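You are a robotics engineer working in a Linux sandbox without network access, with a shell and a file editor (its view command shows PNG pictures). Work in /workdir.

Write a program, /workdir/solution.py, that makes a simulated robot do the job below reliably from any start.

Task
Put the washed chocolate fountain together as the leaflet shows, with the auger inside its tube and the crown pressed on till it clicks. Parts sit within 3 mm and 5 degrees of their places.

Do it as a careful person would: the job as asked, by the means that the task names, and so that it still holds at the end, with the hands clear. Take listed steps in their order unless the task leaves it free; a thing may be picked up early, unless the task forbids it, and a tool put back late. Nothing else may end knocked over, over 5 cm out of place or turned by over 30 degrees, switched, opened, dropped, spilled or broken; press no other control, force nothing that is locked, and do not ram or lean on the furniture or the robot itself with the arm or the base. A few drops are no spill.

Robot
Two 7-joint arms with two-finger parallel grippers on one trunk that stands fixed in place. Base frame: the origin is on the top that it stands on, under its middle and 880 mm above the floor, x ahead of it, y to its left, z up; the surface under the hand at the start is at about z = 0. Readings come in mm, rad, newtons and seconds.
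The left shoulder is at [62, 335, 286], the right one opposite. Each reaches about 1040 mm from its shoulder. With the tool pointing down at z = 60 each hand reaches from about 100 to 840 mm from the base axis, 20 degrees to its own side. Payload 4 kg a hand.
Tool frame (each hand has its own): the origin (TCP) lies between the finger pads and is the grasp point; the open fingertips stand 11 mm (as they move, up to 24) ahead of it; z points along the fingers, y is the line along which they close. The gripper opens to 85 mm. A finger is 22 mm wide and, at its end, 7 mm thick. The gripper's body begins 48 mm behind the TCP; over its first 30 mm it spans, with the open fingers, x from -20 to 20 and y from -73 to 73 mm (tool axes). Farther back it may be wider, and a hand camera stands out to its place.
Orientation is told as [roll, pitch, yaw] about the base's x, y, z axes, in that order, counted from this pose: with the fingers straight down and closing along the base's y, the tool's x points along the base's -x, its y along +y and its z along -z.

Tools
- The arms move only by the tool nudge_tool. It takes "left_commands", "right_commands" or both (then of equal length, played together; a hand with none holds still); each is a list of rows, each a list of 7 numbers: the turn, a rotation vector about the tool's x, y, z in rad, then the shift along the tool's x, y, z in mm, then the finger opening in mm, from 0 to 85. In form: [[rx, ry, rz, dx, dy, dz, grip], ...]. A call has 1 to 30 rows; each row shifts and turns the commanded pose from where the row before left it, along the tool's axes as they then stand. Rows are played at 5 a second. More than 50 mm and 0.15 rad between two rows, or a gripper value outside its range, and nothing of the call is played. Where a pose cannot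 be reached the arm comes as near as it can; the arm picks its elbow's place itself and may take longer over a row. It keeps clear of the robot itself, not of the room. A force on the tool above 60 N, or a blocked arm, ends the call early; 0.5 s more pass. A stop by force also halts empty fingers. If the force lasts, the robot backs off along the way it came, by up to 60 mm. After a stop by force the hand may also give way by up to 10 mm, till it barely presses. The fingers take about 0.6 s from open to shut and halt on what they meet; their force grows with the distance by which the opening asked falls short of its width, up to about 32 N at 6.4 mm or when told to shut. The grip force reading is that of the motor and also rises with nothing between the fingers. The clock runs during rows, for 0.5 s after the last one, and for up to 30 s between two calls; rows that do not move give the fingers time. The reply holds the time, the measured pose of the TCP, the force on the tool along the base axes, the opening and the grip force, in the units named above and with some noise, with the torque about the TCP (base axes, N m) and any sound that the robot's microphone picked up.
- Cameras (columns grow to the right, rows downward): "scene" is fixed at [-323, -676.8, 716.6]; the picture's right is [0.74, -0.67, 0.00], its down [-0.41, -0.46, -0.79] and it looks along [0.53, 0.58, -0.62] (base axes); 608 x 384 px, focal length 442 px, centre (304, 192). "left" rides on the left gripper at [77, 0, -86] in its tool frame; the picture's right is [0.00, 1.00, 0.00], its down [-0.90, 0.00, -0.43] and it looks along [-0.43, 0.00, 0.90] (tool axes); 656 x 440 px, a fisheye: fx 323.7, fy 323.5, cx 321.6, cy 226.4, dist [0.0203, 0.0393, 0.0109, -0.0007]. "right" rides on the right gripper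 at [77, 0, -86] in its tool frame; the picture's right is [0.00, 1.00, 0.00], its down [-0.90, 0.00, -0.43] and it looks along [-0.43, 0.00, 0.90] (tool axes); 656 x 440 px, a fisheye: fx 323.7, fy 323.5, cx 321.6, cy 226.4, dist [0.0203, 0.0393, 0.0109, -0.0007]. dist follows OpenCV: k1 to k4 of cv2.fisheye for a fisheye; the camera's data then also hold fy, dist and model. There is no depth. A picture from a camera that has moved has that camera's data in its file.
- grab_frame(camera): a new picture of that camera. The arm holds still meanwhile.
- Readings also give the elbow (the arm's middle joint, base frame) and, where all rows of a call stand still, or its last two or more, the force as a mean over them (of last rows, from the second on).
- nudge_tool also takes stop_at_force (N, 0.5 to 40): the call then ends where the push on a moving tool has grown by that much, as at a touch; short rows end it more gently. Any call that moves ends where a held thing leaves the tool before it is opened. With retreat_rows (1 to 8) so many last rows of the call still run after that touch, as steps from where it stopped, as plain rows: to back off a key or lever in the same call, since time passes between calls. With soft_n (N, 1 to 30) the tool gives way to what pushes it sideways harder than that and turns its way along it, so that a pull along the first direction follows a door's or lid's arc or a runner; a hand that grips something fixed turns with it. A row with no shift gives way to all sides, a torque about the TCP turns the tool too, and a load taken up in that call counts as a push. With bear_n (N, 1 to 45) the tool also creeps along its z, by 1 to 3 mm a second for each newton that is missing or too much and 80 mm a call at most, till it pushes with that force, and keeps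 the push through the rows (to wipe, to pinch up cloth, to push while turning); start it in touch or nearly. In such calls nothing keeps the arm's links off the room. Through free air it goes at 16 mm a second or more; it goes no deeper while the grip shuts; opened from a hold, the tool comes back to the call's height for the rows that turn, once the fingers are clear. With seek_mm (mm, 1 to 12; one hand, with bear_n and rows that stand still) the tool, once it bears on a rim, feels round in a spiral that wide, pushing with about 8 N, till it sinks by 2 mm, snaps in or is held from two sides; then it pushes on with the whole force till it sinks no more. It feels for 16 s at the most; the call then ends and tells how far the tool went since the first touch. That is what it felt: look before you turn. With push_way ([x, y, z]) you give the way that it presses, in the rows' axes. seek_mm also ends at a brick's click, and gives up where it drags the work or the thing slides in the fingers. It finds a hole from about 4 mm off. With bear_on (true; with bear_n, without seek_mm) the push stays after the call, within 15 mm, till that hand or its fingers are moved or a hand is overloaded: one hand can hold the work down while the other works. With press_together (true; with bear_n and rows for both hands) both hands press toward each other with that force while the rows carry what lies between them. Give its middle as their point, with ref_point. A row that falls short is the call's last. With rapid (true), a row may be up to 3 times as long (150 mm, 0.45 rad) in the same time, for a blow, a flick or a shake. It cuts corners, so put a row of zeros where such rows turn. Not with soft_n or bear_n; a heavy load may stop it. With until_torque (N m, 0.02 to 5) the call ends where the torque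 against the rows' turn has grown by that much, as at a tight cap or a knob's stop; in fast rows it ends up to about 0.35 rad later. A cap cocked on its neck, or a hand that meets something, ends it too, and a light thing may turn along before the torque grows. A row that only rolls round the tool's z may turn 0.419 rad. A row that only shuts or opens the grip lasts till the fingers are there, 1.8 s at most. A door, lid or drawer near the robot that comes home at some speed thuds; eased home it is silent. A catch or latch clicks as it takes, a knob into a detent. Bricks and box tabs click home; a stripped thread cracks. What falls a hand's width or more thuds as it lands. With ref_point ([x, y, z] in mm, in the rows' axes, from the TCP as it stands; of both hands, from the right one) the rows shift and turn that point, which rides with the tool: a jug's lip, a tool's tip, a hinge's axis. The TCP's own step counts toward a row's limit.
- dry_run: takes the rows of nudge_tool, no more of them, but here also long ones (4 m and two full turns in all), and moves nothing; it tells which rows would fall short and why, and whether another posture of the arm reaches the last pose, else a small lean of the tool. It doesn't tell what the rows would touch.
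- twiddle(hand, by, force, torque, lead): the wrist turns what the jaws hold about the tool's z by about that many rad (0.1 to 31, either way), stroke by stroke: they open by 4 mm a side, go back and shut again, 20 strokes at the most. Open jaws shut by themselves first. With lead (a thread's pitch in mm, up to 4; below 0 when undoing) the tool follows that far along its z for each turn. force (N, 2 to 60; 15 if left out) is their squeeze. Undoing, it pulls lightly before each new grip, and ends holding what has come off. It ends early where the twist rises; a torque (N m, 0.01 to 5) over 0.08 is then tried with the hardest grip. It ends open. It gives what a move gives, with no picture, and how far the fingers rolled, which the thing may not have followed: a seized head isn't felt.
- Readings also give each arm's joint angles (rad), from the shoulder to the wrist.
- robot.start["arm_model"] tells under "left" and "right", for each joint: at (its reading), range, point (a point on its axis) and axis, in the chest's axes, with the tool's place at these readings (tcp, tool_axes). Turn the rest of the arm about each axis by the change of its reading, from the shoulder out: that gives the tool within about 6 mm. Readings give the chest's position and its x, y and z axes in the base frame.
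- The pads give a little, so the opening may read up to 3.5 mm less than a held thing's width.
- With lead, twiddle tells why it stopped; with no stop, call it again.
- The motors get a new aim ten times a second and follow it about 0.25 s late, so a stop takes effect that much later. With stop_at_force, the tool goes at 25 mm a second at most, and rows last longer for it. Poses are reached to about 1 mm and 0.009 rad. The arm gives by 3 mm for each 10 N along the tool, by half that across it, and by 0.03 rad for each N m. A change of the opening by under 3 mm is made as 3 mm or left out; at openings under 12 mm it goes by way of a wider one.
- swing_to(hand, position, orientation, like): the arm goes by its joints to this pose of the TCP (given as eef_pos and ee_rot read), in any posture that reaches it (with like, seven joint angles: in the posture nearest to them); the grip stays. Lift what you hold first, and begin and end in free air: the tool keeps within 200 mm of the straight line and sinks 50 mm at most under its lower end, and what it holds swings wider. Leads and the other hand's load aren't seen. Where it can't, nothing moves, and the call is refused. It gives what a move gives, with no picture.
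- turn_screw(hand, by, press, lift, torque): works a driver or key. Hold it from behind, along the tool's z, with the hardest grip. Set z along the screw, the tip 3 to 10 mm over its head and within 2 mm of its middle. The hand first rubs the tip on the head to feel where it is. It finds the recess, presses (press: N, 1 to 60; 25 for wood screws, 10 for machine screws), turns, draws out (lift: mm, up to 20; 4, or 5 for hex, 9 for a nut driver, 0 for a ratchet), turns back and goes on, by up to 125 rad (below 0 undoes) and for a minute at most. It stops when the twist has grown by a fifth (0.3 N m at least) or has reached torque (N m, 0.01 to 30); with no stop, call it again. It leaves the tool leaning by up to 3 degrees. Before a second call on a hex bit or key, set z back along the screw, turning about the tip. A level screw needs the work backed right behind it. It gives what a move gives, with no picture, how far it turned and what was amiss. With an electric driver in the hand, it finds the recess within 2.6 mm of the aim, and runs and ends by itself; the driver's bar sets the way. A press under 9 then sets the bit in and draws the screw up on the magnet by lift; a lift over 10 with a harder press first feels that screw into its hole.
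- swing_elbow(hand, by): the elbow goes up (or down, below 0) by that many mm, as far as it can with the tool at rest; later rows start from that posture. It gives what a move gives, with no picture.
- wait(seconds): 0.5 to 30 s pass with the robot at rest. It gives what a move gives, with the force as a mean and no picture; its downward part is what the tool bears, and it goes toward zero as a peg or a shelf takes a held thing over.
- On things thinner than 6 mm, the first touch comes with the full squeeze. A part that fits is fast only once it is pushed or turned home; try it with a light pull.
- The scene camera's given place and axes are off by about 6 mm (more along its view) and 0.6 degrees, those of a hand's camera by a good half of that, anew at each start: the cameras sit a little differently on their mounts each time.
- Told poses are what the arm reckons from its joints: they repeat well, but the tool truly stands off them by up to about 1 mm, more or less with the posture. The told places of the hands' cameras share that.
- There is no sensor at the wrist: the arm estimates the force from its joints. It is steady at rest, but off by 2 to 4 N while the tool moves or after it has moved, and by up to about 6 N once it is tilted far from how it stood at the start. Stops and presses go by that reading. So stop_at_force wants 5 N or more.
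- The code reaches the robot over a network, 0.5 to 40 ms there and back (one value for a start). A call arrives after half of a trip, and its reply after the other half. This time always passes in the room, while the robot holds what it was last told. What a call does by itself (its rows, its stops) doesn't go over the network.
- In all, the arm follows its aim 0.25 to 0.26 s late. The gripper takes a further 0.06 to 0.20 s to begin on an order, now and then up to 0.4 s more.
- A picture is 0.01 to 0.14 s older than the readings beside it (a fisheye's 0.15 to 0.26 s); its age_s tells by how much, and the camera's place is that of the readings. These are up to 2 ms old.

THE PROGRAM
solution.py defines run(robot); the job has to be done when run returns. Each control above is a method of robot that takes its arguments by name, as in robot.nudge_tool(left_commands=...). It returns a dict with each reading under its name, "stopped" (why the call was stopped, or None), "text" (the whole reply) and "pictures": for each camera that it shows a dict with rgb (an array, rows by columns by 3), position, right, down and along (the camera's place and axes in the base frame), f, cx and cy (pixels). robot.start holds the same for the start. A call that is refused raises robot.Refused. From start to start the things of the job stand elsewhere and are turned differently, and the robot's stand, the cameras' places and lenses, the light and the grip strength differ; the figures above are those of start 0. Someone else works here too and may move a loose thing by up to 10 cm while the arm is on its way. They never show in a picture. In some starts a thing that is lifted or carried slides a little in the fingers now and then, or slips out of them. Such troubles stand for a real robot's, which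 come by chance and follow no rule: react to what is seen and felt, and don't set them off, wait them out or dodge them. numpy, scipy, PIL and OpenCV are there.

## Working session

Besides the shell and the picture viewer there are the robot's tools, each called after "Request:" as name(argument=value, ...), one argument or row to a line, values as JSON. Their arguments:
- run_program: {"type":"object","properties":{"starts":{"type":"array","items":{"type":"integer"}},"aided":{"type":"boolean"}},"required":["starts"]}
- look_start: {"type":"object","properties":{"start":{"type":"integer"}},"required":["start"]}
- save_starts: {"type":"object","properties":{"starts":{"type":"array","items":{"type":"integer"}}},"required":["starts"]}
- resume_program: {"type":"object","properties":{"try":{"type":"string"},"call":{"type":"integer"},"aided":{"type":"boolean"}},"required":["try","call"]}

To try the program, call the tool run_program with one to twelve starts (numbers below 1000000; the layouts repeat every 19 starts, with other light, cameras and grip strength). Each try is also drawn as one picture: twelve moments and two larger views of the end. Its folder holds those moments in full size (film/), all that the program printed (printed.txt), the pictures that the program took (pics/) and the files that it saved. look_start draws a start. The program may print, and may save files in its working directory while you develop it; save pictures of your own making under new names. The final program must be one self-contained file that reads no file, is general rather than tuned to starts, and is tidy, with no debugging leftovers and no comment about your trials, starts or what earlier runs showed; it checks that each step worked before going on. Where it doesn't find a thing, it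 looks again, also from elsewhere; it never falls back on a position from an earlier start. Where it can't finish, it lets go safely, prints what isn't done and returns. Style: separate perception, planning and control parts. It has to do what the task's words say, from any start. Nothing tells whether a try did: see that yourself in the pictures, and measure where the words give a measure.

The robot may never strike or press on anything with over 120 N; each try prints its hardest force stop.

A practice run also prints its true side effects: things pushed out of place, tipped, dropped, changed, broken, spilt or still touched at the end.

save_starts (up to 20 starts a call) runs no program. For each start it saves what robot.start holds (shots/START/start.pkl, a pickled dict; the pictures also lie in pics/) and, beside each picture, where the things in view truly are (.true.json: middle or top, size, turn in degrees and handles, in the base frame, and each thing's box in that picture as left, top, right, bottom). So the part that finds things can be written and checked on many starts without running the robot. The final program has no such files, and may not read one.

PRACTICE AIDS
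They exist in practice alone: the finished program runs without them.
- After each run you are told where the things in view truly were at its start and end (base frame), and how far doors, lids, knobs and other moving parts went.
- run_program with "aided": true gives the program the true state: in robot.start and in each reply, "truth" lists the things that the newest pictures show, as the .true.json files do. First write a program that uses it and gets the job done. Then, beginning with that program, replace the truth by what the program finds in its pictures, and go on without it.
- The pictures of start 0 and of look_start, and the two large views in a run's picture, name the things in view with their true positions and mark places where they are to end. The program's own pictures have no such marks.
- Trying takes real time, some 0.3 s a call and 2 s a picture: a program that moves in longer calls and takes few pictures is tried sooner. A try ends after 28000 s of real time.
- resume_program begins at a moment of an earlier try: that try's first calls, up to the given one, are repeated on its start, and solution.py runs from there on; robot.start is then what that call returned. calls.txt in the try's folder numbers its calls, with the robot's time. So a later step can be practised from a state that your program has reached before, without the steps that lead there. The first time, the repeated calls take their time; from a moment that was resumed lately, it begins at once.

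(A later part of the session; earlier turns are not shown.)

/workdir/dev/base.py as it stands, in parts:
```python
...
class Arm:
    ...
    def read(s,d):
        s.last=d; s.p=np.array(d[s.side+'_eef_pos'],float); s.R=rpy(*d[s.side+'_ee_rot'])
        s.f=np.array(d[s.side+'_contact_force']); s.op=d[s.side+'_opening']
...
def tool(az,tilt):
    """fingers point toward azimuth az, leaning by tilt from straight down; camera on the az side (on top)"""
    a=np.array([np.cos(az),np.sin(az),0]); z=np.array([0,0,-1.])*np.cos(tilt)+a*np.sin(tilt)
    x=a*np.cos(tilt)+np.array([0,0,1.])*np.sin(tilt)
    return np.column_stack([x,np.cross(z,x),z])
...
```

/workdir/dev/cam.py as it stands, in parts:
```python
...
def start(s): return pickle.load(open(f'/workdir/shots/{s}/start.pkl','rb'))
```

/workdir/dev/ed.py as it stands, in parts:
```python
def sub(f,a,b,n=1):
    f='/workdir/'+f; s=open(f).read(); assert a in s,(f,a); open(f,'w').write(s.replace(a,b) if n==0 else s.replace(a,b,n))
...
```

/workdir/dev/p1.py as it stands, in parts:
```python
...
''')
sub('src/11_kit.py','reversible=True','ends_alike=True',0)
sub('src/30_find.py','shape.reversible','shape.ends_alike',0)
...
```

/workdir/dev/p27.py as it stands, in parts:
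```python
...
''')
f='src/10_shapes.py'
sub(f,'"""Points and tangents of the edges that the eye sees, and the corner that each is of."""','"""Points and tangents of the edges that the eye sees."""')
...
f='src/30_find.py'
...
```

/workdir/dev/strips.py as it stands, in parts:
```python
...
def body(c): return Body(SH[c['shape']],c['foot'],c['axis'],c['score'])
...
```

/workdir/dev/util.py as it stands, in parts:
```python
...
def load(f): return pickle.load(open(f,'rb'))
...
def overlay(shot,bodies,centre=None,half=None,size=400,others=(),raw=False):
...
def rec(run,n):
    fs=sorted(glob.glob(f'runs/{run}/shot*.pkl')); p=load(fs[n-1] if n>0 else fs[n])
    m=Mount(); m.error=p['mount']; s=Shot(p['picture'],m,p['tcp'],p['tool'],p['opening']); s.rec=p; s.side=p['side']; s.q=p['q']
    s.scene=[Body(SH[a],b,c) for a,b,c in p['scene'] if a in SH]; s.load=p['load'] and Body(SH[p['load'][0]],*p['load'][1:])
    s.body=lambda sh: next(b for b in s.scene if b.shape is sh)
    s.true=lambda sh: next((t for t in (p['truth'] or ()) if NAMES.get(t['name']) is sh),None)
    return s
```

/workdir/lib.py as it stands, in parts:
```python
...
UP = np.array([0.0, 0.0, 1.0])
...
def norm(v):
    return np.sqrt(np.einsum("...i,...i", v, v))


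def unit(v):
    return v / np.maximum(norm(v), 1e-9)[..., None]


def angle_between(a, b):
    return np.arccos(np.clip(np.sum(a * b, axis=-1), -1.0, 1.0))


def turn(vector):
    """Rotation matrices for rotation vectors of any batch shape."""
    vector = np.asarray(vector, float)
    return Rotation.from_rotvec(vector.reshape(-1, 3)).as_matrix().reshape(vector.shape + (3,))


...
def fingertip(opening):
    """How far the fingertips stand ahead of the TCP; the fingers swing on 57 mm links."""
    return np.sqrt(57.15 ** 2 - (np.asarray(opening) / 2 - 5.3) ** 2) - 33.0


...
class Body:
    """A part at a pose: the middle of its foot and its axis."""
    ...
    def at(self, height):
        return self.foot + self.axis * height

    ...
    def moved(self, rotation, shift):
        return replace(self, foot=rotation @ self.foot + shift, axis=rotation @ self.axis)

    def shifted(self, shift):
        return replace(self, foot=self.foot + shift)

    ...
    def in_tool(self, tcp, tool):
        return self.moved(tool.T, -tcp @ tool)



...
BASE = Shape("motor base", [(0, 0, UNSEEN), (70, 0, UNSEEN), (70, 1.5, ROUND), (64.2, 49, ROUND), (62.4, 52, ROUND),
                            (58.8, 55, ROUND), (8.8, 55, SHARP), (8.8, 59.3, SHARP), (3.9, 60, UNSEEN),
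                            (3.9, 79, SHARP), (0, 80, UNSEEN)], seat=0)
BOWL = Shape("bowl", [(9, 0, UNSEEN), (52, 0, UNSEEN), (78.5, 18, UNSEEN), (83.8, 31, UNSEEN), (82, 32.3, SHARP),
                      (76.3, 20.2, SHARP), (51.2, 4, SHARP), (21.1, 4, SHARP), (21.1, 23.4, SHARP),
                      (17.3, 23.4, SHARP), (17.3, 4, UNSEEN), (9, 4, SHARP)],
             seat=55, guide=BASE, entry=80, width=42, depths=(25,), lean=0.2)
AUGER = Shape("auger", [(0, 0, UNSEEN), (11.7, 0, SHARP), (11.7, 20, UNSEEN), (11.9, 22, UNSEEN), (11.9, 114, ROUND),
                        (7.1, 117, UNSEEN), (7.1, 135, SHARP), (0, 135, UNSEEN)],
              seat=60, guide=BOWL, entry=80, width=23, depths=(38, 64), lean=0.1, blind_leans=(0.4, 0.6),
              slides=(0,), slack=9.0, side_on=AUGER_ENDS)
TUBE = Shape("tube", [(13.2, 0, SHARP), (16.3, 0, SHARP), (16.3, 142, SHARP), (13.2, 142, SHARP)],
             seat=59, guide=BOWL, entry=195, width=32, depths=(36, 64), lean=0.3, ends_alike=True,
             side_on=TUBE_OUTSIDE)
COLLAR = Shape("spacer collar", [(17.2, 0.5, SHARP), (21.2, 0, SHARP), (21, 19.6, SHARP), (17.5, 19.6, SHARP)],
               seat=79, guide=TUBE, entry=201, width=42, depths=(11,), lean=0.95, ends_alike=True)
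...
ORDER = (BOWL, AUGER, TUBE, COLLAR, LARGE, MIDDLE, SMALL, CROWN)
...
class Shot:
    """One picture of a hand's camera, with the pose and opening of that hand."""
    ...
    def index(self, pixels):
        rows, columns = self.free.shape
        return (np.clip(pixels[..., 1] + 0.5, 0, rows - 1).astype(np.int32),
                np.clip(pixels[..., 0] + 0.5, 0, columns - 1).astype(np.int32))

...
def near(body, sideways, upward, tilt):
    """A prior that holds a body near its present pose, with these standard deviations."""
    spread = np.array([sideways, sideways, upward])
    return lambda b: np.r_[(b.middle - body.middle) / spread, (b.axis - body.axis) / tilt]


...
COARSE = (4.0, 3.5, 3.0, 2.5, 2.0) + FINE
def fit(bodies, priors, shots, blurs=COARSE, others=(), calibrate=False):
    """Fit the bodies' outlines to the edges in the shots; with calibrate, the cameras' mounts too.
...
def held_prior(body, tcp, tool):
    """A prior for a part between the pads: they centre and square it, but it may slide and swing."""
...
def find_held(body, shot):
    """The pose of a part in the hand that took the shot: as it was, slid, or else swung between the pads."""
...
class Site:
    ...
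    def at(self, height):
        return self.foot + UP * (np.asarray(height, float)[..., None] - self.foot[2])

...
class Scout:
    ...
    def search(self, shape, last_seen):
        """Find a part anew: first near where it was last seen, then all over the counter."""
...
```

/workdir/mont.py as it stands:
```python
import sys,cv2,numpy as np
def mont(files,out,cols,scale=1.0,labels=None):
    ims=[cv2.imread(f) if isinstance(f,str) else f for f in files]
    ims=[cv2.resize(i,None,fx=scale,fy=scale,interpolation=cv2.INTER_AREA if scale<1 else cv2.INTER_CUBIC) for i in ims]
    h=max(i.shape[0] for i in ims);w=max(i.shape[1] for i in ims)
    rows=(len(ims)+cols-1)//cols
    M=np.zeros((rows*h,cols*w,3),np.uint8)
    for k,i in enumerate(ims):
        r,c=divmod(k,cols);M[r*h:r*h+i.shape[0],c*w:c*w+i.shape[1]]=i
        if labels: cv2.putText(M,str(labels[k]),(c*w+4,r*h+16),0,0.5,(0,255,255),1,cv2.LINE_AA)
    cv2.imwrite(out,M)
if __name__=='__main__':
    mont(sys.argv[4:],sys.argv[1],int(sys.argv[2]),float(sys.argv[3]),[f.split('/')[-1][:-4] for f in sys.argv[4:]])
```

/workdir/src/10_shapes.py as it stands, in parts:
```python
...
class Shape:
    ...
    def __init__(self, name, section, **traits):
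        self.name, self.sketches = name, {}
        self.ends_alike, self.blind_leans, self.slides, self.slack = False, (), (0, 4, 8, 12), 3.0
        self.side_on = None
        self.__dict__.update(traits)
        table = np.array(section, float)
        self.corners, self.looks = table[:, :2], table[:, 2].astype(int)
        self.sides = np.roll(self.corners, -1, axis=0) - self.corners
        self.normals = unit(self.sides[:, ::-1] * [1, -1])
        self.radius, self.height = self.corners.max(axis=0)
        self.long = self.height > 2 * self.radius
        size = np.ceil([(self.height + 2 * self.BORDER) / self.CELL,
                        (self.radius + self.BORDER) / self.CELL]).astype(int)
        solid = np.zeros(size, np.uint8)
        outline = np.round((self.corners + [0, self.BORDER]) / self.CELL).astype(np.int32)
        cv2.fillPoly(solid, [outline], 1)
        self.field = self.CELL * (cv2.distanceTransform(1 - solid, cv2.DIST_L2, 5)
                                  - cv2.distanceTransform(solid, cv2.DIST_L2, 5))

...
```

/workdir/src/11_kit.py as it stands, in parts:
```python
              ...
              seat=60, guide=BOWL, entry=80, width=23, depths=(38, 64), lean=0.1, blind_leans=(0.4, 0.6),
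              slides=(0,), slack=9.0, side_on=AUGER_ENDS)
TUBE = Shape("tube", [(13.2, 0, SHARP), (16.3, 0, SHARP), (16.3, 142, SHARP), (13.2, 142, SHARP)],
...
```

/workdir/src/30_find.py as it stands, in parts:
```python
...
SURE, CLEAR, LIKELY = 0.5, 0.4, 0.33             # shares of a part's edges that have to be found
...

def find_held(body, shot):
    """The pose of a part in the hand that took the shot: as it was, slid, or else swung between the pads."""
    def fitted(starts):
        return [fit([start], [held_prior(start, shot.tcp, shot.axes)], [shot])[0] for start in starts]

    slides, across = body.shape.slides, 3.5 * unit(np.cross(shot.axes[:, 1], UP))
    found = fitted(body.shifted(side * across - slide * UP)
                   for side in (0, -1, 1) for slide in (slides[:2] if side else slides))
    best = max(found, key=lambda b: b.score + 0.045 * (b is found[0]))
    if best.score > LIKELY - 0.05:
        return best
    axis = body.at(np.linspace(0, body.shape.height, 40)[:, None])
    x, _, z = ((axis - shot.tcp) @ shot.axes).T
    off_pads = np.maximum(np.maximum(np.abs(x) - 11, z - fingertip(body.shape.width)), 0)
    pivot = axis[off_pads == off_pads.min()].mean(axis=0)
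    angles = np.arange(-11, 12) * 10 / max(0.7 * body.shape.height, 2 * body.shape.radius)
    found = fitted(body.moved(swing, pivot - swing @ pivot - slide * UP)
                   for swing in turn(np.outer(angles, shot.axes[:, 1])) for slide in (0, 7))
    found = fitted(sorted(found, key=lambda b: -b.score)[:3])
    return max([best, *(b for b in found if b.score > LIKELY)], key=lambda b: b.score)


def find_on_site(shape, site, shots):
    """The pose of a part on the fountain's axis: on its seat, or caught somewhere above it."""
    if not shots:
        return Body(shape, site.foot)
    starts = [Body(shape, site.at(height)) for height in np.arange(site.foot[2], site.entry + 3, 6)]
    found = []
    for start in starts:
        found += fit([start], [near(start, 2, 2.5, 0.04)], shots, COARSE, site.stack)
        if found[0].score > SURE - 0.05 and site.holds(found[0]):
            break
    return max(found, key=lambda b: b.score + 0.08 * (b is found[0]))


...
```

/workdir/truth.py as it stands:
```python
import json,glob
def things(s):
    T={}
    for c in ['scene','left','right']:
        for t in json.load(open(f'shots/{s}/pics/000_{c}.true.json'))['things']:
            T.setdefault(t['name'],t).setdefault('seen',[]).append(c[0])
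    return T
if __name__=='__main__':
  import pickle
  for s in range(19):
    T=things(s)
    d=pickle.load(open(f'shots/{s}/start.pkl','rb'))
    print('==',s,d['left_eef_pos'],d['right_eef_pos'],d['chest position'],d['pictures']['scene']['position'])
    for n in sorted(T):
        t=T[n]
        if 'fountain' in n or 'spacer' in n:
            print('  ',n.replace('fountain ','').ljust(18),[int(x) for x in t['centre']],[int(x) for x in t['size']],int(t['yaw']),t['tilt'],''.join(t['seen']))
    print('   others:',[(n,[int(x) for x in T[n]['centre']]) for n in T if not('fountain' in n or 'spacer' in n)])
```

View /workdir/v/c71.png

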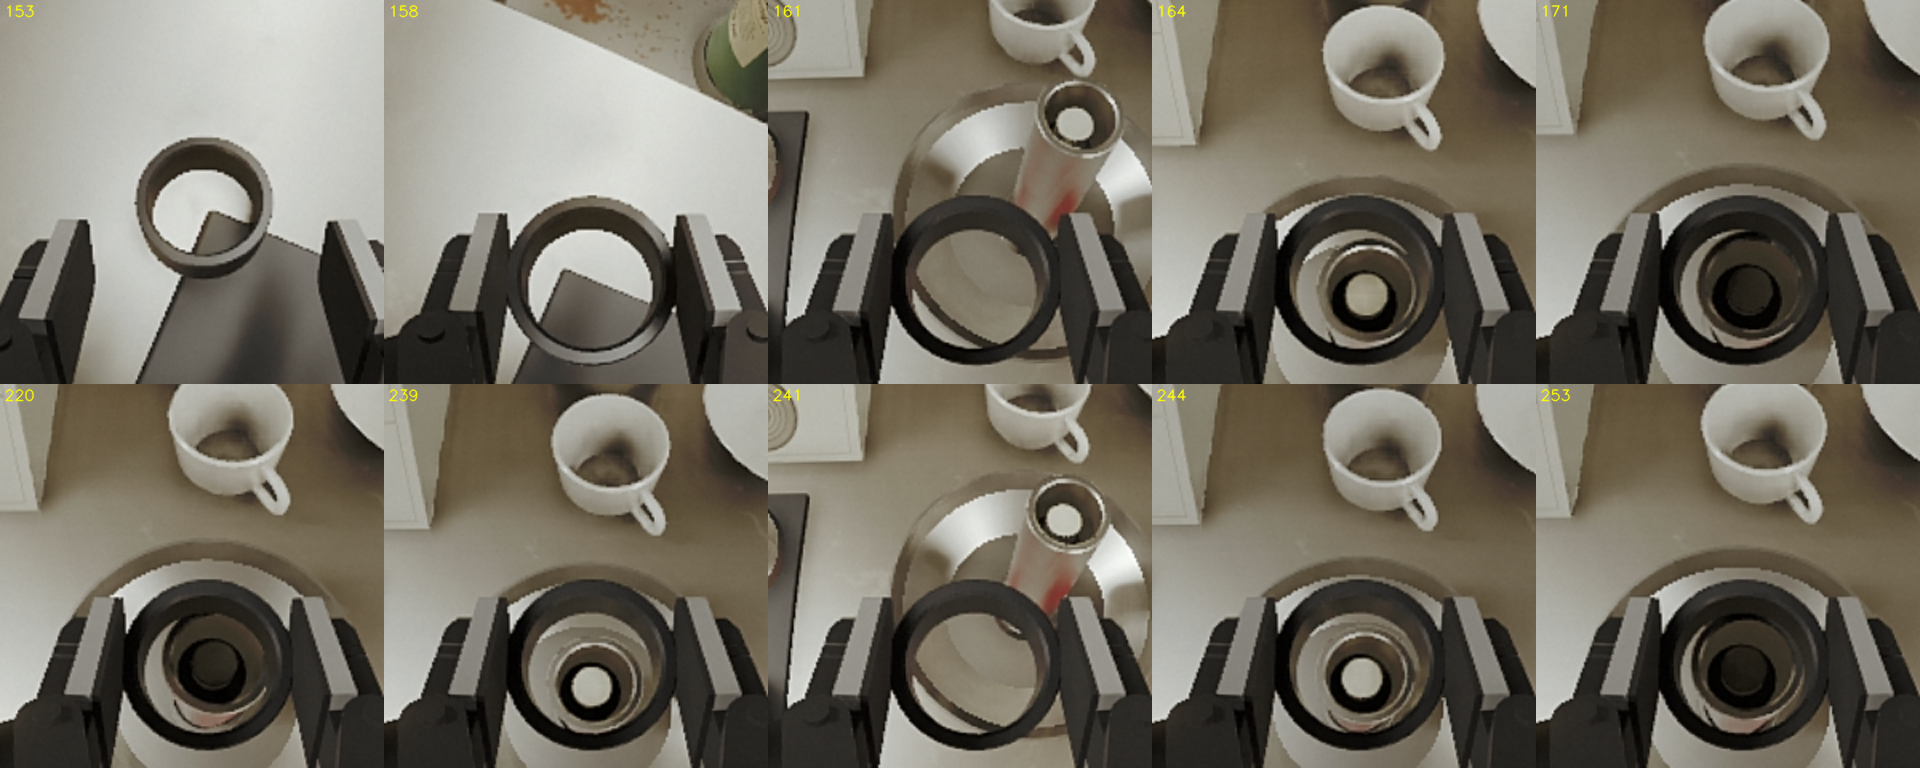

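```bash
cd /workdir && export OMP_NUM_THREADS=1; cat > dev/t71.py <<'E'
from util import *
from PIL import Image
import re
k=[int(m[1]) for l in open('runs/029_start71/log.txt') for m in [re.search(r'shot (\d+) right',l)] if m]
ref=rec('029_start71',[n for n in k if (r:=rec('029_start71',n)).load and r.load.shape is COLLAR][0])
print(ref.load.foot,ref.load.axis,ref.mount.error)
def shot(n,opening=42):
    d=json.load(open(f'runs/028_start71/pics/{n}_right.json')); d['rgb']=np.array(Image.open(f'runs/028_start71/pics/{n}_right.png').convert('RGB'))
    for key in ref.picture:
        if key not in d: d[key]=ref.picture[key]
    F=np.column_stack([d[k] for k in ('right','down','along')]); tool=F@ref.told_axes.T@ref.axes
    tcp=np.array(d['position'])-tool@((ref.told_eye-ref.tcp)@ref.axes)
    return Shot(d,ref.mount,tcp,tool,opening)
ld=ref.load; stack=[b for b in ref.scene if b.shape in (BASE,BOWL,AUGER,TUBE)]; ims=[]
print([(b.shape.name,b.foot) for b in stack])
for n in ('158','161','164','171','239','241','244','253'):
    s=shot(n); c=ld.moved(s.axes,s.tcp); f=find_held(c,s); ld=f.in_tool(s.tcp,s.axes); s.carried=[f]
    print(n,'collar',f.score.round(2),f.foot,f.axis,'in tool',ld.foot)
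    if n in('161','241'):
        marker=stack[1]; seen,=fit([marker],[near(marker,10,0.7,0.003)],[s],(6,5)+COARSE,[b for b in stack if b is not marker]); print('  marker',seen.score,seen.foot)
        st=[b.shifted((seen.foot-marker.foot)*[1,1,0]) for b in stack]
        g,=fit([st[3]],[near(st[3],2,0.7,0.008)],[s],COARSE[2:],st[:3]); print('  guide',g.score,g.top)
        ims.append(overlay(s,[seen,g],g.middle,110,640,others=st[:1]+st[2:3]))
        ims.append(overlay(s,[g],g.top,30,640))
mont(ims,'v/c71.png',2)
E
python3 dev/t71.py; awk '/PICK spacer/{p=1} /PICK large/{p=0} p' runs/029_start71/log.txt | grep -v CARRY | cut -c1-150
```

```text
[-17.58  -0.    27.59] [ 0.75 -0.   -0.66] [-1.92  0.76  1.34 -0.   -0.   -0.  ]
[('motor base', array([346.26, -22.24,   0.  ])), ('bowl', array([346.29, -22.22,  55.  ])), ('auger', array([346.26, -22.23,  60.  ])), ('tube', array([346.29, -22.22,  59.  ]))]
158 collar 0.66 [236.02 431.96 110.72] [-0.19  0.15  0.97] in tool [-18.25   1.79  26.53]
161 collar 0.63 [282.7   15.68 218.29] [ 0. -0.  1.] in tool [-18.04   1.96  25.92]
  marker 0.5313823573674914 [346.64 -22.85  54.82]
  guide 0.5048355365163064 [346.23 -23.01 200.85]
164 collar 0.66 [343.9  -19.45 214.9 ] [-0.01 -0.01  1.  ] in tool [-18.09   2.    25.99]
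171 collar 0.62 [344.01 -20.33 205.45] [ 0. -0.  1.] in tool [-18.     1.98  25.92]
239 collar 0.64 [345.57 -21.26 232.82] [ 0.01 -0.    1.  ] in tool [-17.53   2.05  25.43]
241 collar 0.63 [282.07  13.21 232.31] [ 0.01 -0.    1.  ] in tool [-17.36   1.99  25.15]
  marker 0.5638458657634576 [346.24 -23.05  54.74]
  guide 0.48921840046516146 [346.43 -23.38 200.92]
244 collar 0.66 [342.91 -20.85 228.46] [ 0.01 -0.01  1.  ] in tool [-17.37   2.02  25.18]
253 collar 0.61 [342.65 -21.7  205.86] [-0.01 -0.    1.  ] in tool [-17.42   2.03  25.21]
339 PICK spacer collar right cost 2.20 lean 0.85 depth 11 toward [-0.4,0.9,-0.2]   
339   shot 35 right wall 369
339 seen <spa 0.70 [233.1,434.2,14.2] t12.6 err[0.1,2.2,-0.8] T14> [1.0,1.2,-0.5]
339 still 0.74 of 0.70
341   shot 36 right wall 372
341 seen <spa 0.69 [233.4,433.8,15.3] t13.2 err[0.4,1.8,0.3] T14> [0.3,-0.4,1.0]
341 still 0.70 of 0.69
345 feel [-6.0,21.0,-28.5] -> [-7.8,21.3,-28.5] F [0.9,-1.2,-1.9] False
345 at grip [0.9,-1.5,0.4]
346 gripped 42.50 [0.1,-0.6,-1.5] [-0.2,0.7,-0.3]
348   shot 37 right wall 379
348 load <spa 0.61 [234.7,434.3,119.5] t14.1 err[0.7,1.3,-0.5] T14> change [-0.5,1.8,-0.4] [0.6,-0.3,0.7]
355   travel right #0 1.81 rad 6.8s tcp [278.1,13.6,250.2] q [1.6,0.3,0.0,2.1,-2.1,-1.1,0.8] qerr 0.01
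355   shot 38 right wall 387
355 load <spa 0.59 [286.3,13.9,228.4] t0.6 err[-0.7,-0.1,0.4]> change [-0.8,-1.8,-0.5] [0.1,0.3,0.1]
355 marker <bow 0.50 [346.3,-23.6,70.9] t0.0 err[-0.7,-0.6,-0.1]> [-0.0,-1.4,-0.2]
355 guide <tub 0.47 [346.6,-24.1,129.9] t0.1 err[-1.4,-0.1,-0.1]> [0.4,-0.5,-0.1]
357   shot 39 right wall 391
357 load <spa 0.64 [346.3,-23.1,225.5] t0.1 err[-0.7,-0.1,-0.5]> change [0.1,0.2,0.0] [-0.1,0.1,-0.1]
361 ease [0.2,0.5,0.3] [-0.1,-0.1,0.1] False
362 feel [-0.0,-0.0,-9.3] -> [0.2,-0.5,-9.6] F [1.9,-0.4,1.1] False
367 feel [-0.0,-0.0,-107.7] -> [0.8,-0.2,-107.8] F [2.4,0.1,0.9] False
369 feel [-0.0,-0.0,-11.9] -> [0.0,0.4,-7.8] F [1.9,-1.8,0.3] True
369 LOWERED spacer collar step [0.0,0.0,0.0] foot [1.3,0.4,0.1] lowest 0.00
372   shot 40 right wall 405
372 ON SITE <spa 0.64 [347.9,-23.2,89.0] t0.3 err[-1.1,0.8,-0.0]> [1.2,0.9,0.2] True
380   swing right 1.02 rad 3.3s
386   swing right 0.61 rad 2.3s
386   travel right #0 2.17 rad 14.2s tcp [214.7,-609.6,290.4] q [0.3,0.2,1.6,1.9,-0.2,1.3,0.8] qerr 0.06
395   swing left 0.93 rad 4.1s
398   swing left 0.64 rad 2.4s
398   travel left #0 1.57 rad 10.2s tcp [378.4,295.6,142.6] q [1.5,0.8,1.3,2.2,-0.2,0.7,-1.4] qerr 0.00
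```

View /workdir/v/c71.png

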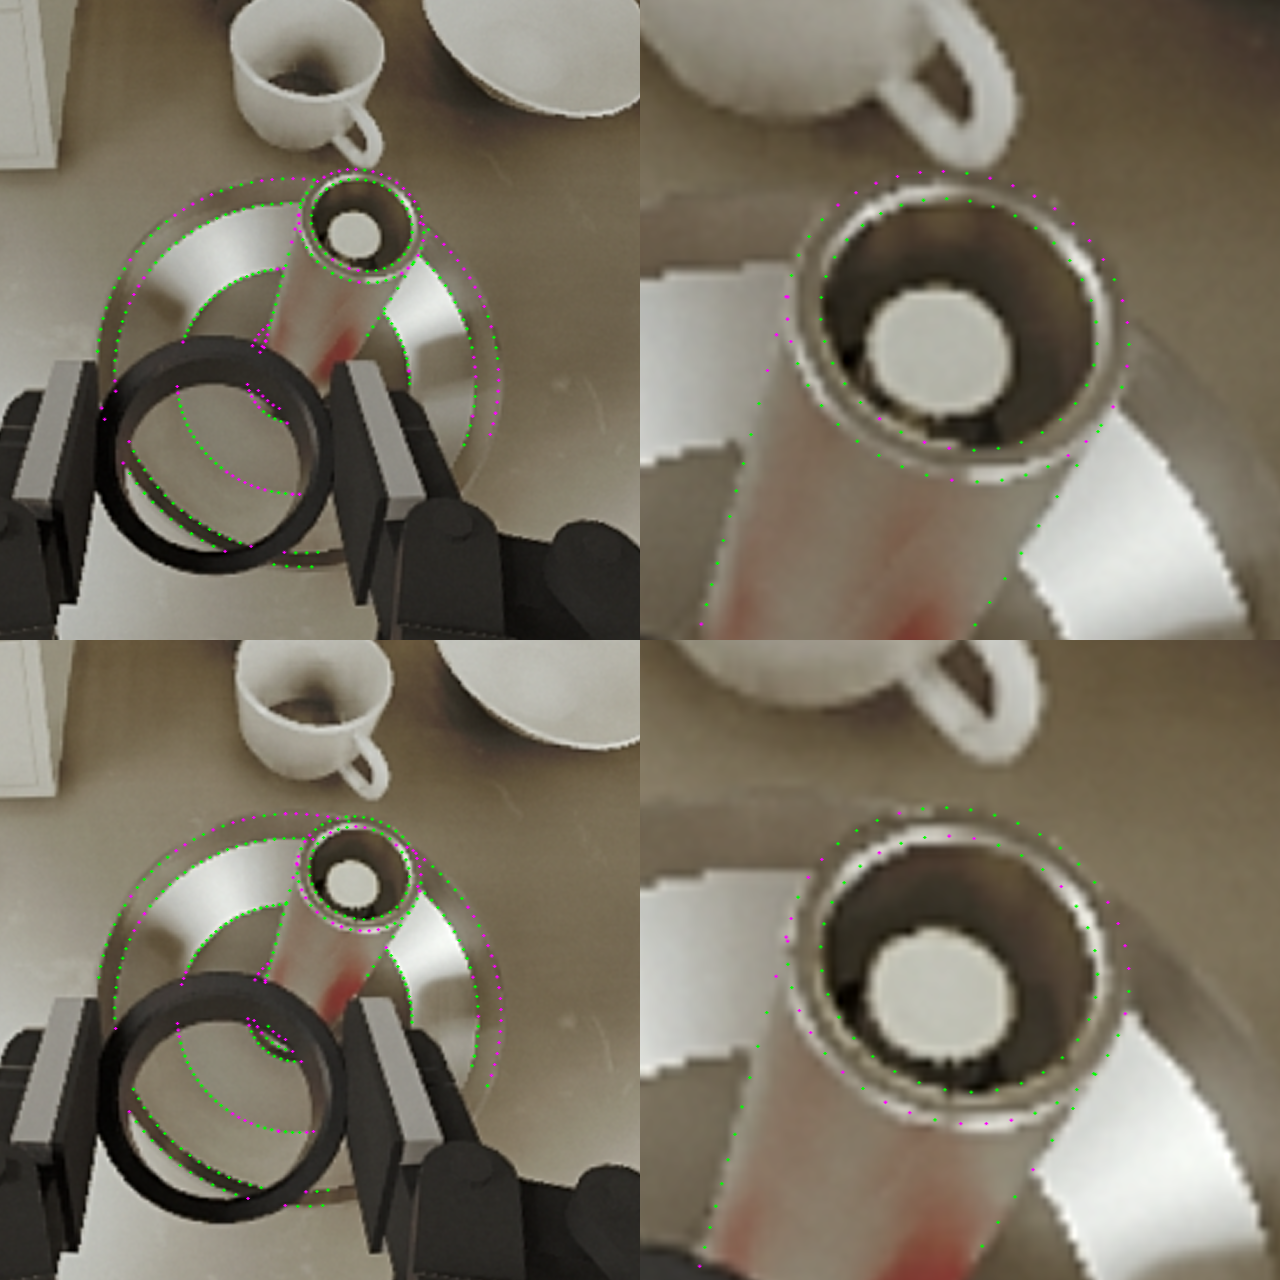

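```bash
cd /workdir && export OMP_NUM_THREADS=1; cat >> dev/t71.py <<'E'
ims=[]
tube=Body(TUBE,np.array([346.3,-23.1,59]))
for n in ('164','171','185','203','220','239','244','253'):
    s=shot(n); f=find_held(ld.moved(s.axes,s.tcp),s)
    print(n,'offset in tool x,y',(tube.top-f.foot)@unit(s.axes[:,0]*[1,1,0]),(tube.top-f.foot)@s.axes[:,1],f.foot[2])
    ims.append(overlay(s,[f,tube],f.middle,28,480))
mont(ims,'v/c71.png',4)
E
python3 dev/t71.py | tail -8
```

```text
164 offset in tool x,y 2.4643750867912635 3.7823789528423104 215.1956521369121
171 offset in tool x,y 2.329892614504849 2.7753260605626586 205.78729718693216
185 offset in tool x,y 3.9031965002394426 3.895499784145282 205.3471514184365
203 offset in tool x,y 1.44040699512679 2.296531666860375 206.09495384957316
220 offset in tool x,y 5.005852939948295 3.36155050714717 205.82439623382535
239 offset in tool x,y 0.7255860284461855 1.8893191254738448 233.0219626172422
244 offset in tool x,y 3.38815189839411 2.4330528807356218 228.43876998897673
253 offset in tool x,y 3.5940483395095137 1.3964968521404053 205.77845783912244
```

View /workdir/v/c71.png

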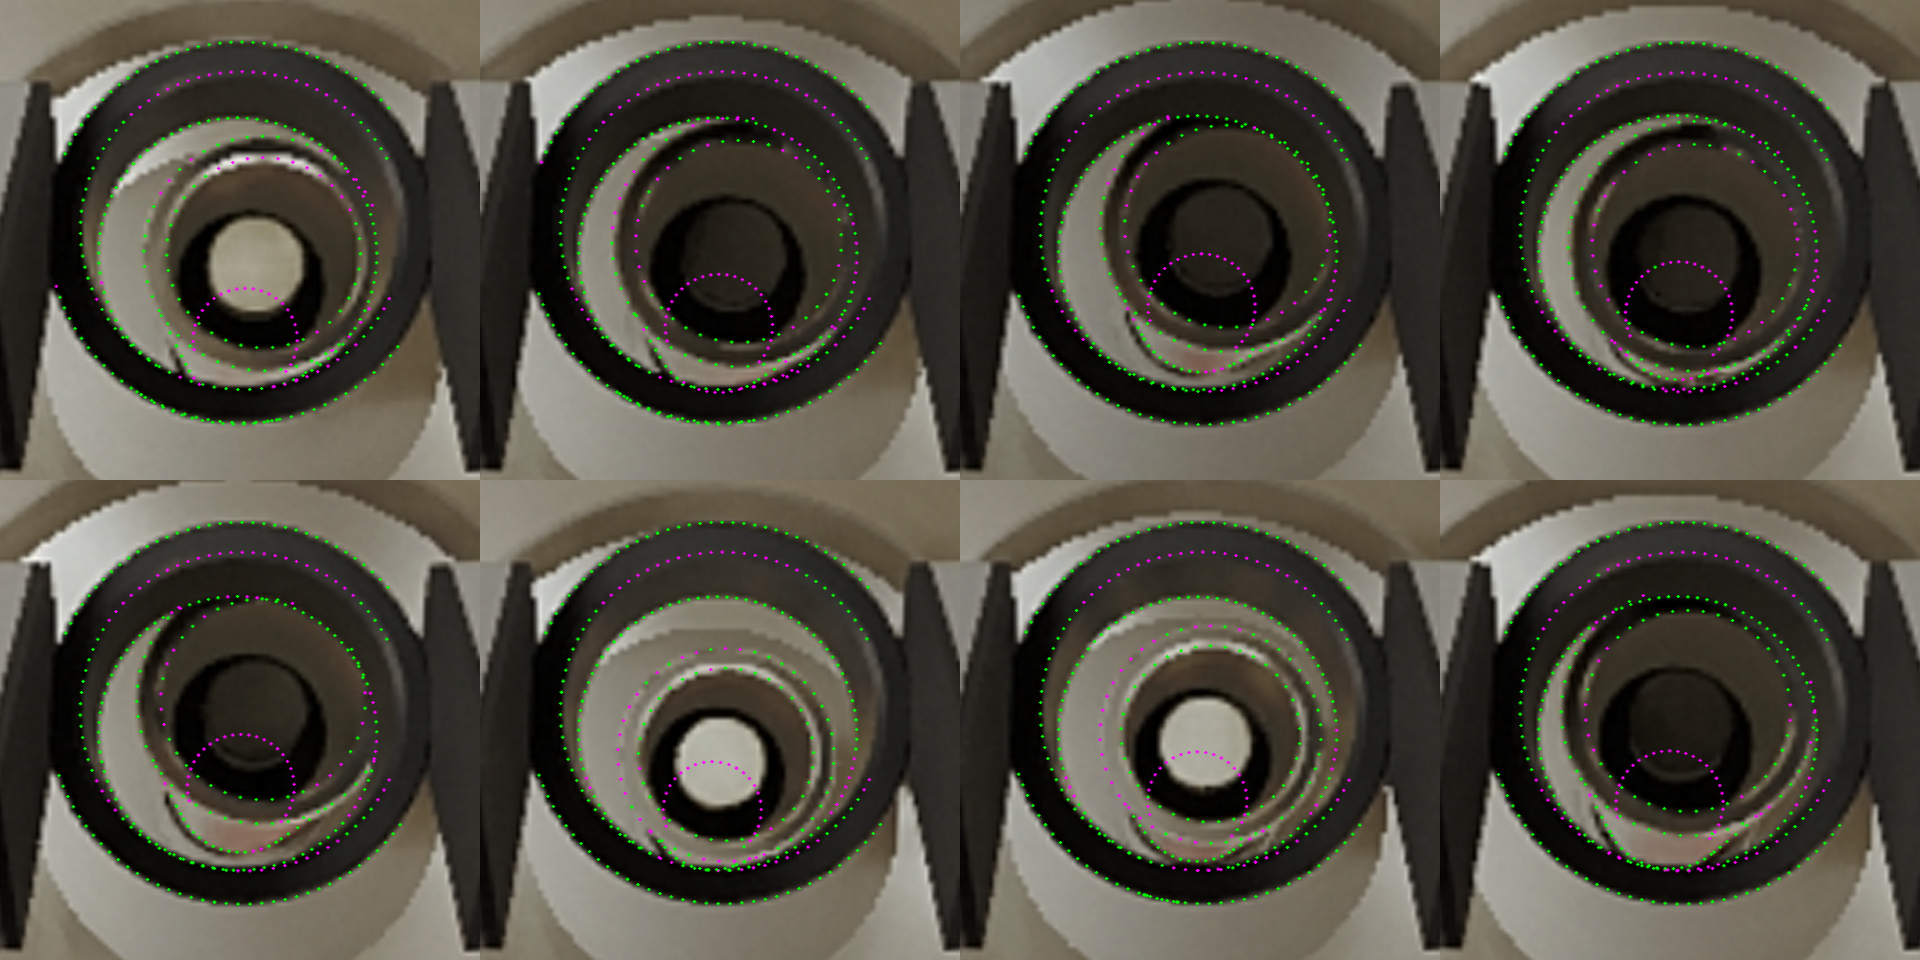

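```bash
cd /workdir && export OMP_NUM_THREADS=1; cat > dev/theld2.py <<'E'
from util import *
import lib,collections
from multiprocessing import Pool
def pivot_of(body,shot):
    axis = body.at(np.linspace(0, body.shape.height, 40)[:, None])
    x, _, z = ((axis - shot.tcp) @ shot.axes).T
    off_pads = np.maximum(np.maximum(np.abs(x) - 11, z - fingertip(body.shape.width)), 0)
    return axis[off_pads == off_pads.min()].mean(axis=0)
def climb(ys=2.0,sw=1,up=6,rounds=3,margin=0.045):
    def f(body,shot):
        def fitted(starts): return [fit([s],[held_prior(s,shot.tcp,shot.axes)],[shot])[0] for s in starts]
        y=shot.axes[:,1]; across=unit(np.cross(y,UP)); sh=body.shape
        best,=fitted([body]); base=body
        for k in range(rounds):
            shifts=[-d*UP for d in sh.slides[1:]]+[s*3.5*across for s in (1,-1)]+([s*ys*y for s in (1,-1)] if ys else [])+([up*UP] if up and len(sh.slides)>1 else [])
            starts=[base.shifted(s) for s in shifts]
            if sw:
                p=pivot_of(base,shot); a=7/max(0.7*sh.height,2*sh.radius)
                starts+=[base.moved(w,p-w@p) for w in turn(np.outer([a,-a],y))]
            r=max(fitted(starts),key=lambda b:b.score)
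            if r.score<best.score+(margin if k==0 else 0.02): break
            best=base=r
        return best
    return f
V={'A':find_held,'H':climb(),'H0':climb(ys=0),'H1':climb(sw=0)}
def trial(s,ref,c,rng,t,tag):
    out=[]; across=unit(np.cross(s.axes[:,1],UP)); sh=ref.shape
    for kind in ('none','any','tilt'):
        a=rng.uniform(-1.4,1.4); d=rng.uniform(2,7)*(np.sin(a)*across-np.cos(a)*UP)*(1 if kind=='any' else 0.4)+s.axes[:,1]*rng.uniform(-2,2)
        sw=turn(s.axes[:,1]*rng.uniform(-1,1)*(0.06 if kind=='any' else 10/max(0.7*sh.height,2*sh.radius))); piv=pivot_of(ref,s)
        prior=ref.moved(sw,piv-sw@piv-d) if kind!='none' else c
        for k,f in V.items():
            t0=time.time(); b=f(prior,s); e=b.foot-ref.foot
            out.append((sh.name,kind,k,norm(e[:2]),abs(e[2]),np.degrees(angle_between(b.axis,ref.axis)),time.time()-t0))
            if kind=='none' and norm(e)>2: print(tag,sh.name,k,e.round(1),round(ref.score,2),round(b.score,2),'true',(t-ref.middle).round(1),flush=True)
    return out
def one(a):
    run,n=a; p=load(f'runs/{run}/shot{n:03d}.pkl')
    if not p['load']: return []
    s=rec(run,n); t=s.true(s.load.shape)
    if not t: return []
    c=s.load.moved(s.axes,s.tcp); ref=find_held(c,s)
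    if norm(ref.middle-t['centre'])>2.8 or ref.score<0.3: return []
    return trial(s,ref,c,np.random.default_rng(n*1000+int(run.split('start')[1])),np.array(t['centre']),f'{run} {n}')
if __name__=='__main__':
    runs=[r.split('/')[1] for p in sys.argv[1:] for r in sorted(glob.glob(f'runs/{p}*'))]
    jobs=[(r,n) for r in runs for n in range(1,len(glob.glob(f'runs/{r}/shot*.pkl'))+1)]
    with Pool(2) as P: R=sum(P.map(one,jobs,8),[])
    pickle.dump(R,open('v/theld2.pkl','wb'))
    D=collections.defaultdict(list)
    for r in R: D[r[:3]].append(r[3:])
    for sh in ORDER:
        for kind in ('none','any','tilt'):
            print(f'{sh.name[:6]:6s} {kind:4s} n{len(D[sh.name,kind,"A"])}',' | '.join(f"{k} xy>1.2:{(v[:,0]>1.2).sum():2d} >2.5:{(v[:,0]>2.5).sum():2d} z>4:{(v[:,1]>4).sum():2d} a>3:{(v[:,2]>3).sum():2d} {v[:,3].mean():.1f}s" for k in V for v in [np.array(D[sh.name,kind,k]).reshape(-1,4)]))
E
time python3 dev/theld2.py 029 027_start6 027_start70
```

```text
029_start84 56 middle tier H [ 1.2 -0.2  2.3] 0.57 0.6 true [-0.5  0.2  1.8]
029_start84 56 middle tier H0 [ 1.2 -0.2  2.3] 0.57 0.6 true [-0.5  0.2  1.8]
bowl   none n30 A xy>1.2: 0 >2.5: 0 z>4: 0 a>3: 0 0.3s | H xy>1.2: 0 >2.5: 0 z>4: 0 a>3: 0 0.4s | H0 xy>1.2: 0 >2.5: 0 z>4: 0 a>3: 0 0.3s | H1 xy>1.2: 0 >2.5: 0 z>4: 0 a>3: 0 0.3s
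bowl   any  n30 A xy>1.2: 0 >2.5: 0 z>4: 0 a>3: 0 0.3s | H xy>1.2: 0 >2.5: 0 z>4: 0 a>3: 0 0.6s | H0 xy>1.2: 0 >2.5: 0 z>4: 0 a>3: 0 0.5s | H1 xy>1.2: 0 >2.5: 0 z>4: 0 a>3: 0 0.5s
bowl   tilt n30 A xy>1.2: 0 >2.5: 0 z>4: 0 a>3: 0 0.3s | H xy>1.2: 0 >2.5: 0 z>4: 0 a>3: 0 0.4s | H0 xy>1.2: 0 >2.5: 0 z>4: 0 a>3: 0 0.3s | H1 xy>1.2: 0 >2.5: 0 z>4: 0 a>3: 0 0.3s
auger  none n31 A xy>1.2: 0 >2.5: 0 z>4: 0 a>3: 0 0.0s | H xy>1.2: 0 >2.5: 0 z>4: 0 a>3: 0 0.1s | H0 xy>1.2: 0 >2.5: 0 z>4: 0 a>3: 0 0.1s | H1 xy>1.2: 0 >2.5: 0 z>4: 0 a>3: 0 0.1s
auger  any  n31 A xy>1.2: 0 >2.5: 0 z>4: 6 a>3: 0 0.0s | H xy>1.2: 0 >2.5: 0 z>4: 5 a>3: 0 0.2s | H0 xy>1.2: 0 >2.5: 0 z>4: 5 a>3: 0 0.1s | H1 xy>1.2: 0 >2.5: 0 z>4: 5 a>3: 0 0.1s
auger  tilt n31 A xy>1.2: 6 >2.5: 5 z>4: 1 a>3: 4 0.2s | H xy>1.2: 0 >2.5: 0 z>4: 0 a>3: 0 0.2s | H0 xy>1.2: 0 >2.5: 0 z>4: 0 a>3: 0 0.1s | H1 xy>1.2:10 >2.5: 9 z>4: 0 a>3: 8 0.1s
tube   none n47 A xy>1.2: 0 >2.5: 0 z>4: 0 a>3: 0 0.1s | H xy>1.2: 0 >2.5: 0 z>4: 0 a>3: 0 0.2s | H0 xy>1.2: 0 >2.5: 0 z>4: 0 a>3: 0 0.2s | H1 xy>1.2: 0 >2.5: 0 z>4: 0 a>3: 0 0.2s
tube   any  n47 A xy>1.2: 7 >2.5: 5 z>4: 0 a>3: 0 0.2s | H xy>1.2: 3 >2.5: 2 z>4: 0 a>3: 1 0.4s | H0 xy>1.2: 3 >2.5: 2 z>4: 0 a>3: 1 0.3s | H1 xy>1.2: 7 >2.5: 5 z>4: 0 a>3: 1 0.3s
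tube   tilt n47 A xy>1.2:13 >2.5:12 z>4: 1 a>3:11 0.2s | H xy>1.2: 4 >2.5: 3 z>4: 0 a>3: 3 0.3s | H0 xy>1.2: 4 >2.5: 3 z>4: 0 a>3: 3 0.2s | H1 xy>1.2:14 >2.5:14 z>4: 1 a>3:13 0.2s
spacer none n29 A xy>1.2: 0 >2.5: 0 z>4: 0 a>3: 0 0.2s | H xy>1.2: 0 >2.5: 0 z>4: 0 a>3: 0 0.3s | H0 xy>1.2: 0 >2.5: 0 z>4: 0 a>3: 0 0.2s | H1 xy>1.2: 0 >2.5: 0 z>4: 0 a>3: 0 0.2s
spacer any  n29 A xy>1.2: 0 >2.5: 0 z>4: 0 a>3: 0 0.2s | H xy>1.2: 1 >2.5: 1 z>4: 1 a>3: 0 0.4s | H0 xy>1.2: 1 >2.5: 1 z>4: 1 a>3: 0 0.3s | H1 xy>1.2: 1 >2.5: 1 z>4: 1 a>3: 0 0.3s
spacer tilt n29 A xy>1.2: 6 >2.5: 5 z>4: 0 a>3: 9 0.2s | H xy>1.2: 0 >2.5: 0 z>4: 0 a>3: 1 0.3s | H0 xy>1.2: 0 >2.5: 0 z>4: 0 a>3: 1 0.3s | H1 xy>1.2: 6 >2.5: 5 z>4: 1 a>3: 8 0.2s
large  none n30 A xy>1.2: 0 >2.5: 0 z>4: 0 a>3: 0 0.2s | H xy>1.2: 0 >2.5: 0 z>4: 0 a>3: 0 0.3s | H0 xy>1.2: 0 >2.5: 0 z>4: 0 a>3: 0 0.2s | H1 xy>1.2: 0 >2.5: 0 z>4: 0 a>3: 0 0.2s
large  any  n30 A xy>1.2: 0 >2.5: 0 z>4: 0 a>3: 0 0.2s | H xy>1.2: 0 >2.5: 0 z>4: 0 a>3: 0 0.5s | H0 xy>1.2: 1 >2.5: 0 z>4: 1 a>3: 1 0.4s | H1 xy>1.2: 0 >2.5: 0 z>4: 0 a>3: 0 0.4s
large  tilt n30 A xy>1.2: 0 >2.5: 0 z>4: 0 a>3: 0 0.2s | H xy>1.2: 0 >2.5: 0 z>4: 0 a>3: 0 0.3s | H0 xy>1.2: 0 >2.5: 0 z>4: 0 a>3: 0 0.3s | H1 xy>1.2: 0 >2.5: 0 z>4: 0 a>3: 0 0.3s
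middle none n29 A xy>1.2: 0 >2.5: 0 z>4: 0 a>3: 0 0.2s | H xy>1.2: 0 >2.5: 0 z>4: 0 a>3: 0 0.3s | H0 xy>1.2: 0 >2.5: 0 z>4: 0 a>3: 0 0.2s | H1 xy>1.2: 0 >2.5: 0 z>4: 0 a>3: 0 0.2s
middle any  n29 A xy>1.2: 1 >2.5: 0 z>4: 0 a>3: 1 0.2s | H xy>1.2: 1 >2.5: 0 z>4: 0 a>3: 1 0.6s | H0 xy>1.2: 1 >2.5: 0 z>4: 0 a>3: 1 0.5s | H1 xy>1.2: 0 >2.5: 0 z>4: 0 a>3: 0 0.4s
middle tilt n29 A xy>1.2: 1 >2.5: 0 z>4: 0 a>3: 2 0.2s | H xy>1.2: 2 >2.5: 0 z>4: 0 a>3: 1 0.3s | H0 xy>1.2: 2 >2.5: 0 z>4: 0 a>3: 1 0.3s | H1 xy>1.2: 1 >2.5: 0 z>4: 0 a>3: 2 0.3s
small  none n30 A xy>1.2: 0 >2.5: 0 z>4: 0 a>3: 0 0.2s | H xy>1.2: 0 >2.5: 0 z>4: 0 a>3: 0 0.3s | H0 xy>1.2: 0 >2.5: 0 z>4: 0 a>3: 0 0.2s | H1 xy>1.2: 0 >2.5: 0 z>4: 0 a>3: 0 0.2s
small  any  n30 A xy>1.2: 1 >2.5: 0 z>4: 0 a>3: 0 0.2s | H xy>1.2: 1 >2.5: 0 z>4: 0 a>3: 1 0.5s | H0 xy>1.2: 1 >2.5: 0 z>4: 0 a>3: 1 0.4s | H1 xy>1.2: 0 >2.5: 0 z>4: 0 a>3: 0 0.4s
small  tilt n30 A xy>1.2: 9 >2.5: 7 z>4: 0 a>3: 9 0.2s | H xy>1.2: 0 >2.5: 0 z>4: 0 a>3: 0 0.4s | H0 xy>1.2: 0 >2.5: 0 z>4: 0 a>3: 0 0.3s | H1 xy>1.2: 6 >2.5: 6 z>4: 0 a>3: 6 0.3s
crown  none n27 A xy>1.2: 0 >2.5: 0 z>4: 0 a>3: 0 0.2s | H xy>1.2: 0 >2.5: 0 z>4: 0 a>3: 0 0.2s | H0 xy>1.2: 0 >2.5: 0 z>4: 0 a>3: 0 0.2s | H1 xy>1.2: 0 >2.5: 0 z>4: 0 a>3: 0 0.2s
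crown  any  n27 A xy>1.2: 1 >2.5: 0 z>4: 0 a>3: 1 0.2s | H xy>1.2: 1 >2.5: 0 z>4: 0 a>3: 1 0.4s | H0 xy>1.2: 1 >2.5: 0 z>4: 0 a>3: 1 0.3s | H1 xy>1.2: 1 >2.5: 0 z>4: 0 a>3: 1 0.3s
crown  tilt n27 A xy>1.2:15 >2.5: 4 z>4: 1 a>3:16 0.2s | H xy>1.2: 1 >2.5: 0 z>4: 0 a>3: 0 0.4s | H0 xy>1.2: 1 >2.5: 0 z>4: 0 a>3: 0 0.3s | H1 xy>1.2:10 >2.5: 1 z>4: 0 a>3:11 0.3s
real	6m59.498s
user	13m48.730s
sys	0m0.663s
```

```bash
cd /workdir && export OMP_NUM_THREADS=1; grep -n "slides" src/*.py; cat > dev/p34.py <<'E'
from ed import *
s=open('../src/30_find.py').read()
a=s.index('def find_held('); b=s.index('def find_on_site(')
s=s[:a]+'''def swung(body, shot, amounts):
    """A held part, swung between the pads till its far side has moved by about these amounts."""
    axis = body.at(np.linspace(0, body.shape.height, 40)[:, None])
    x, _, z = ((axis - shot.tcp) @ shot.axes).T
    off_pads = np.maximum(np.maximum(np.abs(x) - 11, z - fingertip(body.shape.width)), 0)
    pivot = axis[off_pads == off_pads.min()].mean(axis=0)
    swings = turn(np.outer(amounts, shot.axes[:, 1]) / max(0.7 * body.shape.height, 2 * body.shape.radius))
    return [body.moved(swing, pivot - swing @ pivot) for swing in swings]


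def find_held(body, shot):
    """The pose of a part in the hand that took the shot: as it was, or slid and swung between the pads."""
    def fitted(starts):
        fits = [fit([start], [held_prior(start, shot.tcp, shot.axes)], [shot])[0] for start in starts]
        return sorted(fits, key=lambda b: -b.score)

    across = 3.5 * unit(np.cross(shot.axes[:, 1], UP))
    shifts = [across, -across, *(-slide * UP for slide in body.shape.slides)]
    best, centre = fitted([body])[0], body
    for margin in (0.045, 0.02, 0.02):
        rival = fitted([*map(centre.shifted, shifts), *swung(centre, shot, (-7, 7))])[0]
        if rival.score < best.score + margin:
            break
        best = centre = rival
    if best.score > LIKELY - 0.05:
        return best
    starts = [start.shifted(-slide * UP) for start in swung(body, shot, range(-110, 111, 10)) for slide in (0, 7)]
    rival = fitted(fitted(starts)[:3])[0]
    return rival if rival.score > LIKELY else best


'''+s[b:]
open('../src/30_find.py','w').write(s)
sub('src/10_shapes.py','(0, 4, 8, 12), 3.0','(-6, 4, 8, 12), 3.0')
sub('src/11_kit.py','slides=(0,)','slides=()')
E
cd dev && python3 p34.py && cd .. && ./build.sh && python3 dev/undef.py; sed -i "s/^V={'A':find_held.*/V={'A':find_held}/" dev/theld2.py; time python3 dev/theld2.py 025 027_start38 027_start42 024
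```

```text
src/10_shapes.py:16:        self.ends_alike, self.blind_leans, self.slides, self.slack = False, (), (0, 4, 8, 12), 3.0
src/11_kit.py:21:# those at which the camera cannot see how it is held.  slides: how far down in the fingers a picture
src/11_kit.py:33:              slides=(0,), slack=9.0, side_on=AUGER_ENDS)
src/30_find.py:150:    slides, clearness = np.arange(-24, 25), []
src/30_find.py:160:            clearness.append(onset[:len(slides)][::way])
src/30_find.py:164:    return replace(body.shifted(slides[clearness.argmax()] * body.axis), score=body.score + 0.18 * clearness.max())
src/30_find.py:313:    slides, across = body.shape.slides, 3.5 * unit(np.cross(shot.axes[:, 1], UP))
src/30_find.py:315:                   for side in (0, -1, 1) for slide in (slides[:2] if side else slides))
undefined set()
unused ['sc', 'w']
long [2238, 2252, 2261, 2268, 2286, 2292]
bowl   none n61 A xy>1.2: 0 >2.5: 0 z>4: 0 a>3: 0 0.3s
bowl   any  n61 A xy>1.2: 0 >2.5: 0 z>4: 0 a>3: 0 0.6s
bowl   tilt n61 A xy>1.2: 0 >2.5: 0 z>4: 0 a>3: 0 0.3s
auger  none n57 A xy>1.2: 0 >2.5: 0 z>4: 0 a>3: 0 0.1s
auger  any  n57 A xy>1.2: 4 >2.5: 1 z>4:11 a>3: 1 0.1s
auger  tilt n57 A xy>1.2: 2 >2.5: 2 z>4: 0 a>3: 0 0.1s
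tube   none n94 A xy>1.2: 0 >2.5: 0 z>4: 0 a>3: 0 0.2s
tube   any  n94 A xy>1.2: 8 >2.5: 6 z>4: 5 a>3: 2 0.3s
tube   tilt n94 A xy>1.2:13 >2.5:12 z>4: 1 a>3: 7 0.2s
spacer none n57 A xy>1.2: 0 >2.5: 0 z>4: 0 a>3: 0 0.2s
spacer any  n57 A xy>1.2: 2 >2.5: 1 z>4: 1 a>3: 0 0.3s
spacer tilt n57 A xy>1.2: 0 >2.5: 0 z>4: 0 a>3: 1 0.3s
large  none n59 A xy>1.2: 0 >2.5: 0 z>4: 0 a>3: 0 0.2s
large  any  n59 A xy>1.2: 1 >2.5: 0 z>4: 1 a>3: 0 0.4s
large  tilt n59 A xy>1.2: 0 >2.5: 0 z>4: 0 a>3: 0 0.3s
middle none n68 A xy>1.2: 0 >2.5: 0 z>4: 0 a>3: 0 0.3s
middle any  n68 A xy>1.2: 7 >2.5: 0 z>4: 1 a>3: 7 0.5s
middle tilt n68 A xy>1.2: 7 >2.5: 0 z>4: 0 a>3: 5 0.3s
small  none n57 A xy>1.2: 0 >2.5: 0 z>4: 0 a>3: 0 0.2s
small  any  n57 A xy>1.2: 0 >2.5: 0 z>4: 0 a>3: 0 0.5s
small  tilt n57 A xy>1.2: 0 >2.5: 0 z>4: 0 a>3: 2 0.3s
crown  none n55 A xy>1.2: 0 >2.5: 0 z>4: 0 a>3: 0 0.2s
crown  any  n55 A xy>1.2: 3 >2.5: 0 z>4: 0 a>3: 0 0.4s
crown  tilt n55 A xy>1.2: 7 >2.5: 0 z>4: 0 a>3: 5 0.3s
real	4m47.854s
user	9m27.235s
sys	0m1.326s
```

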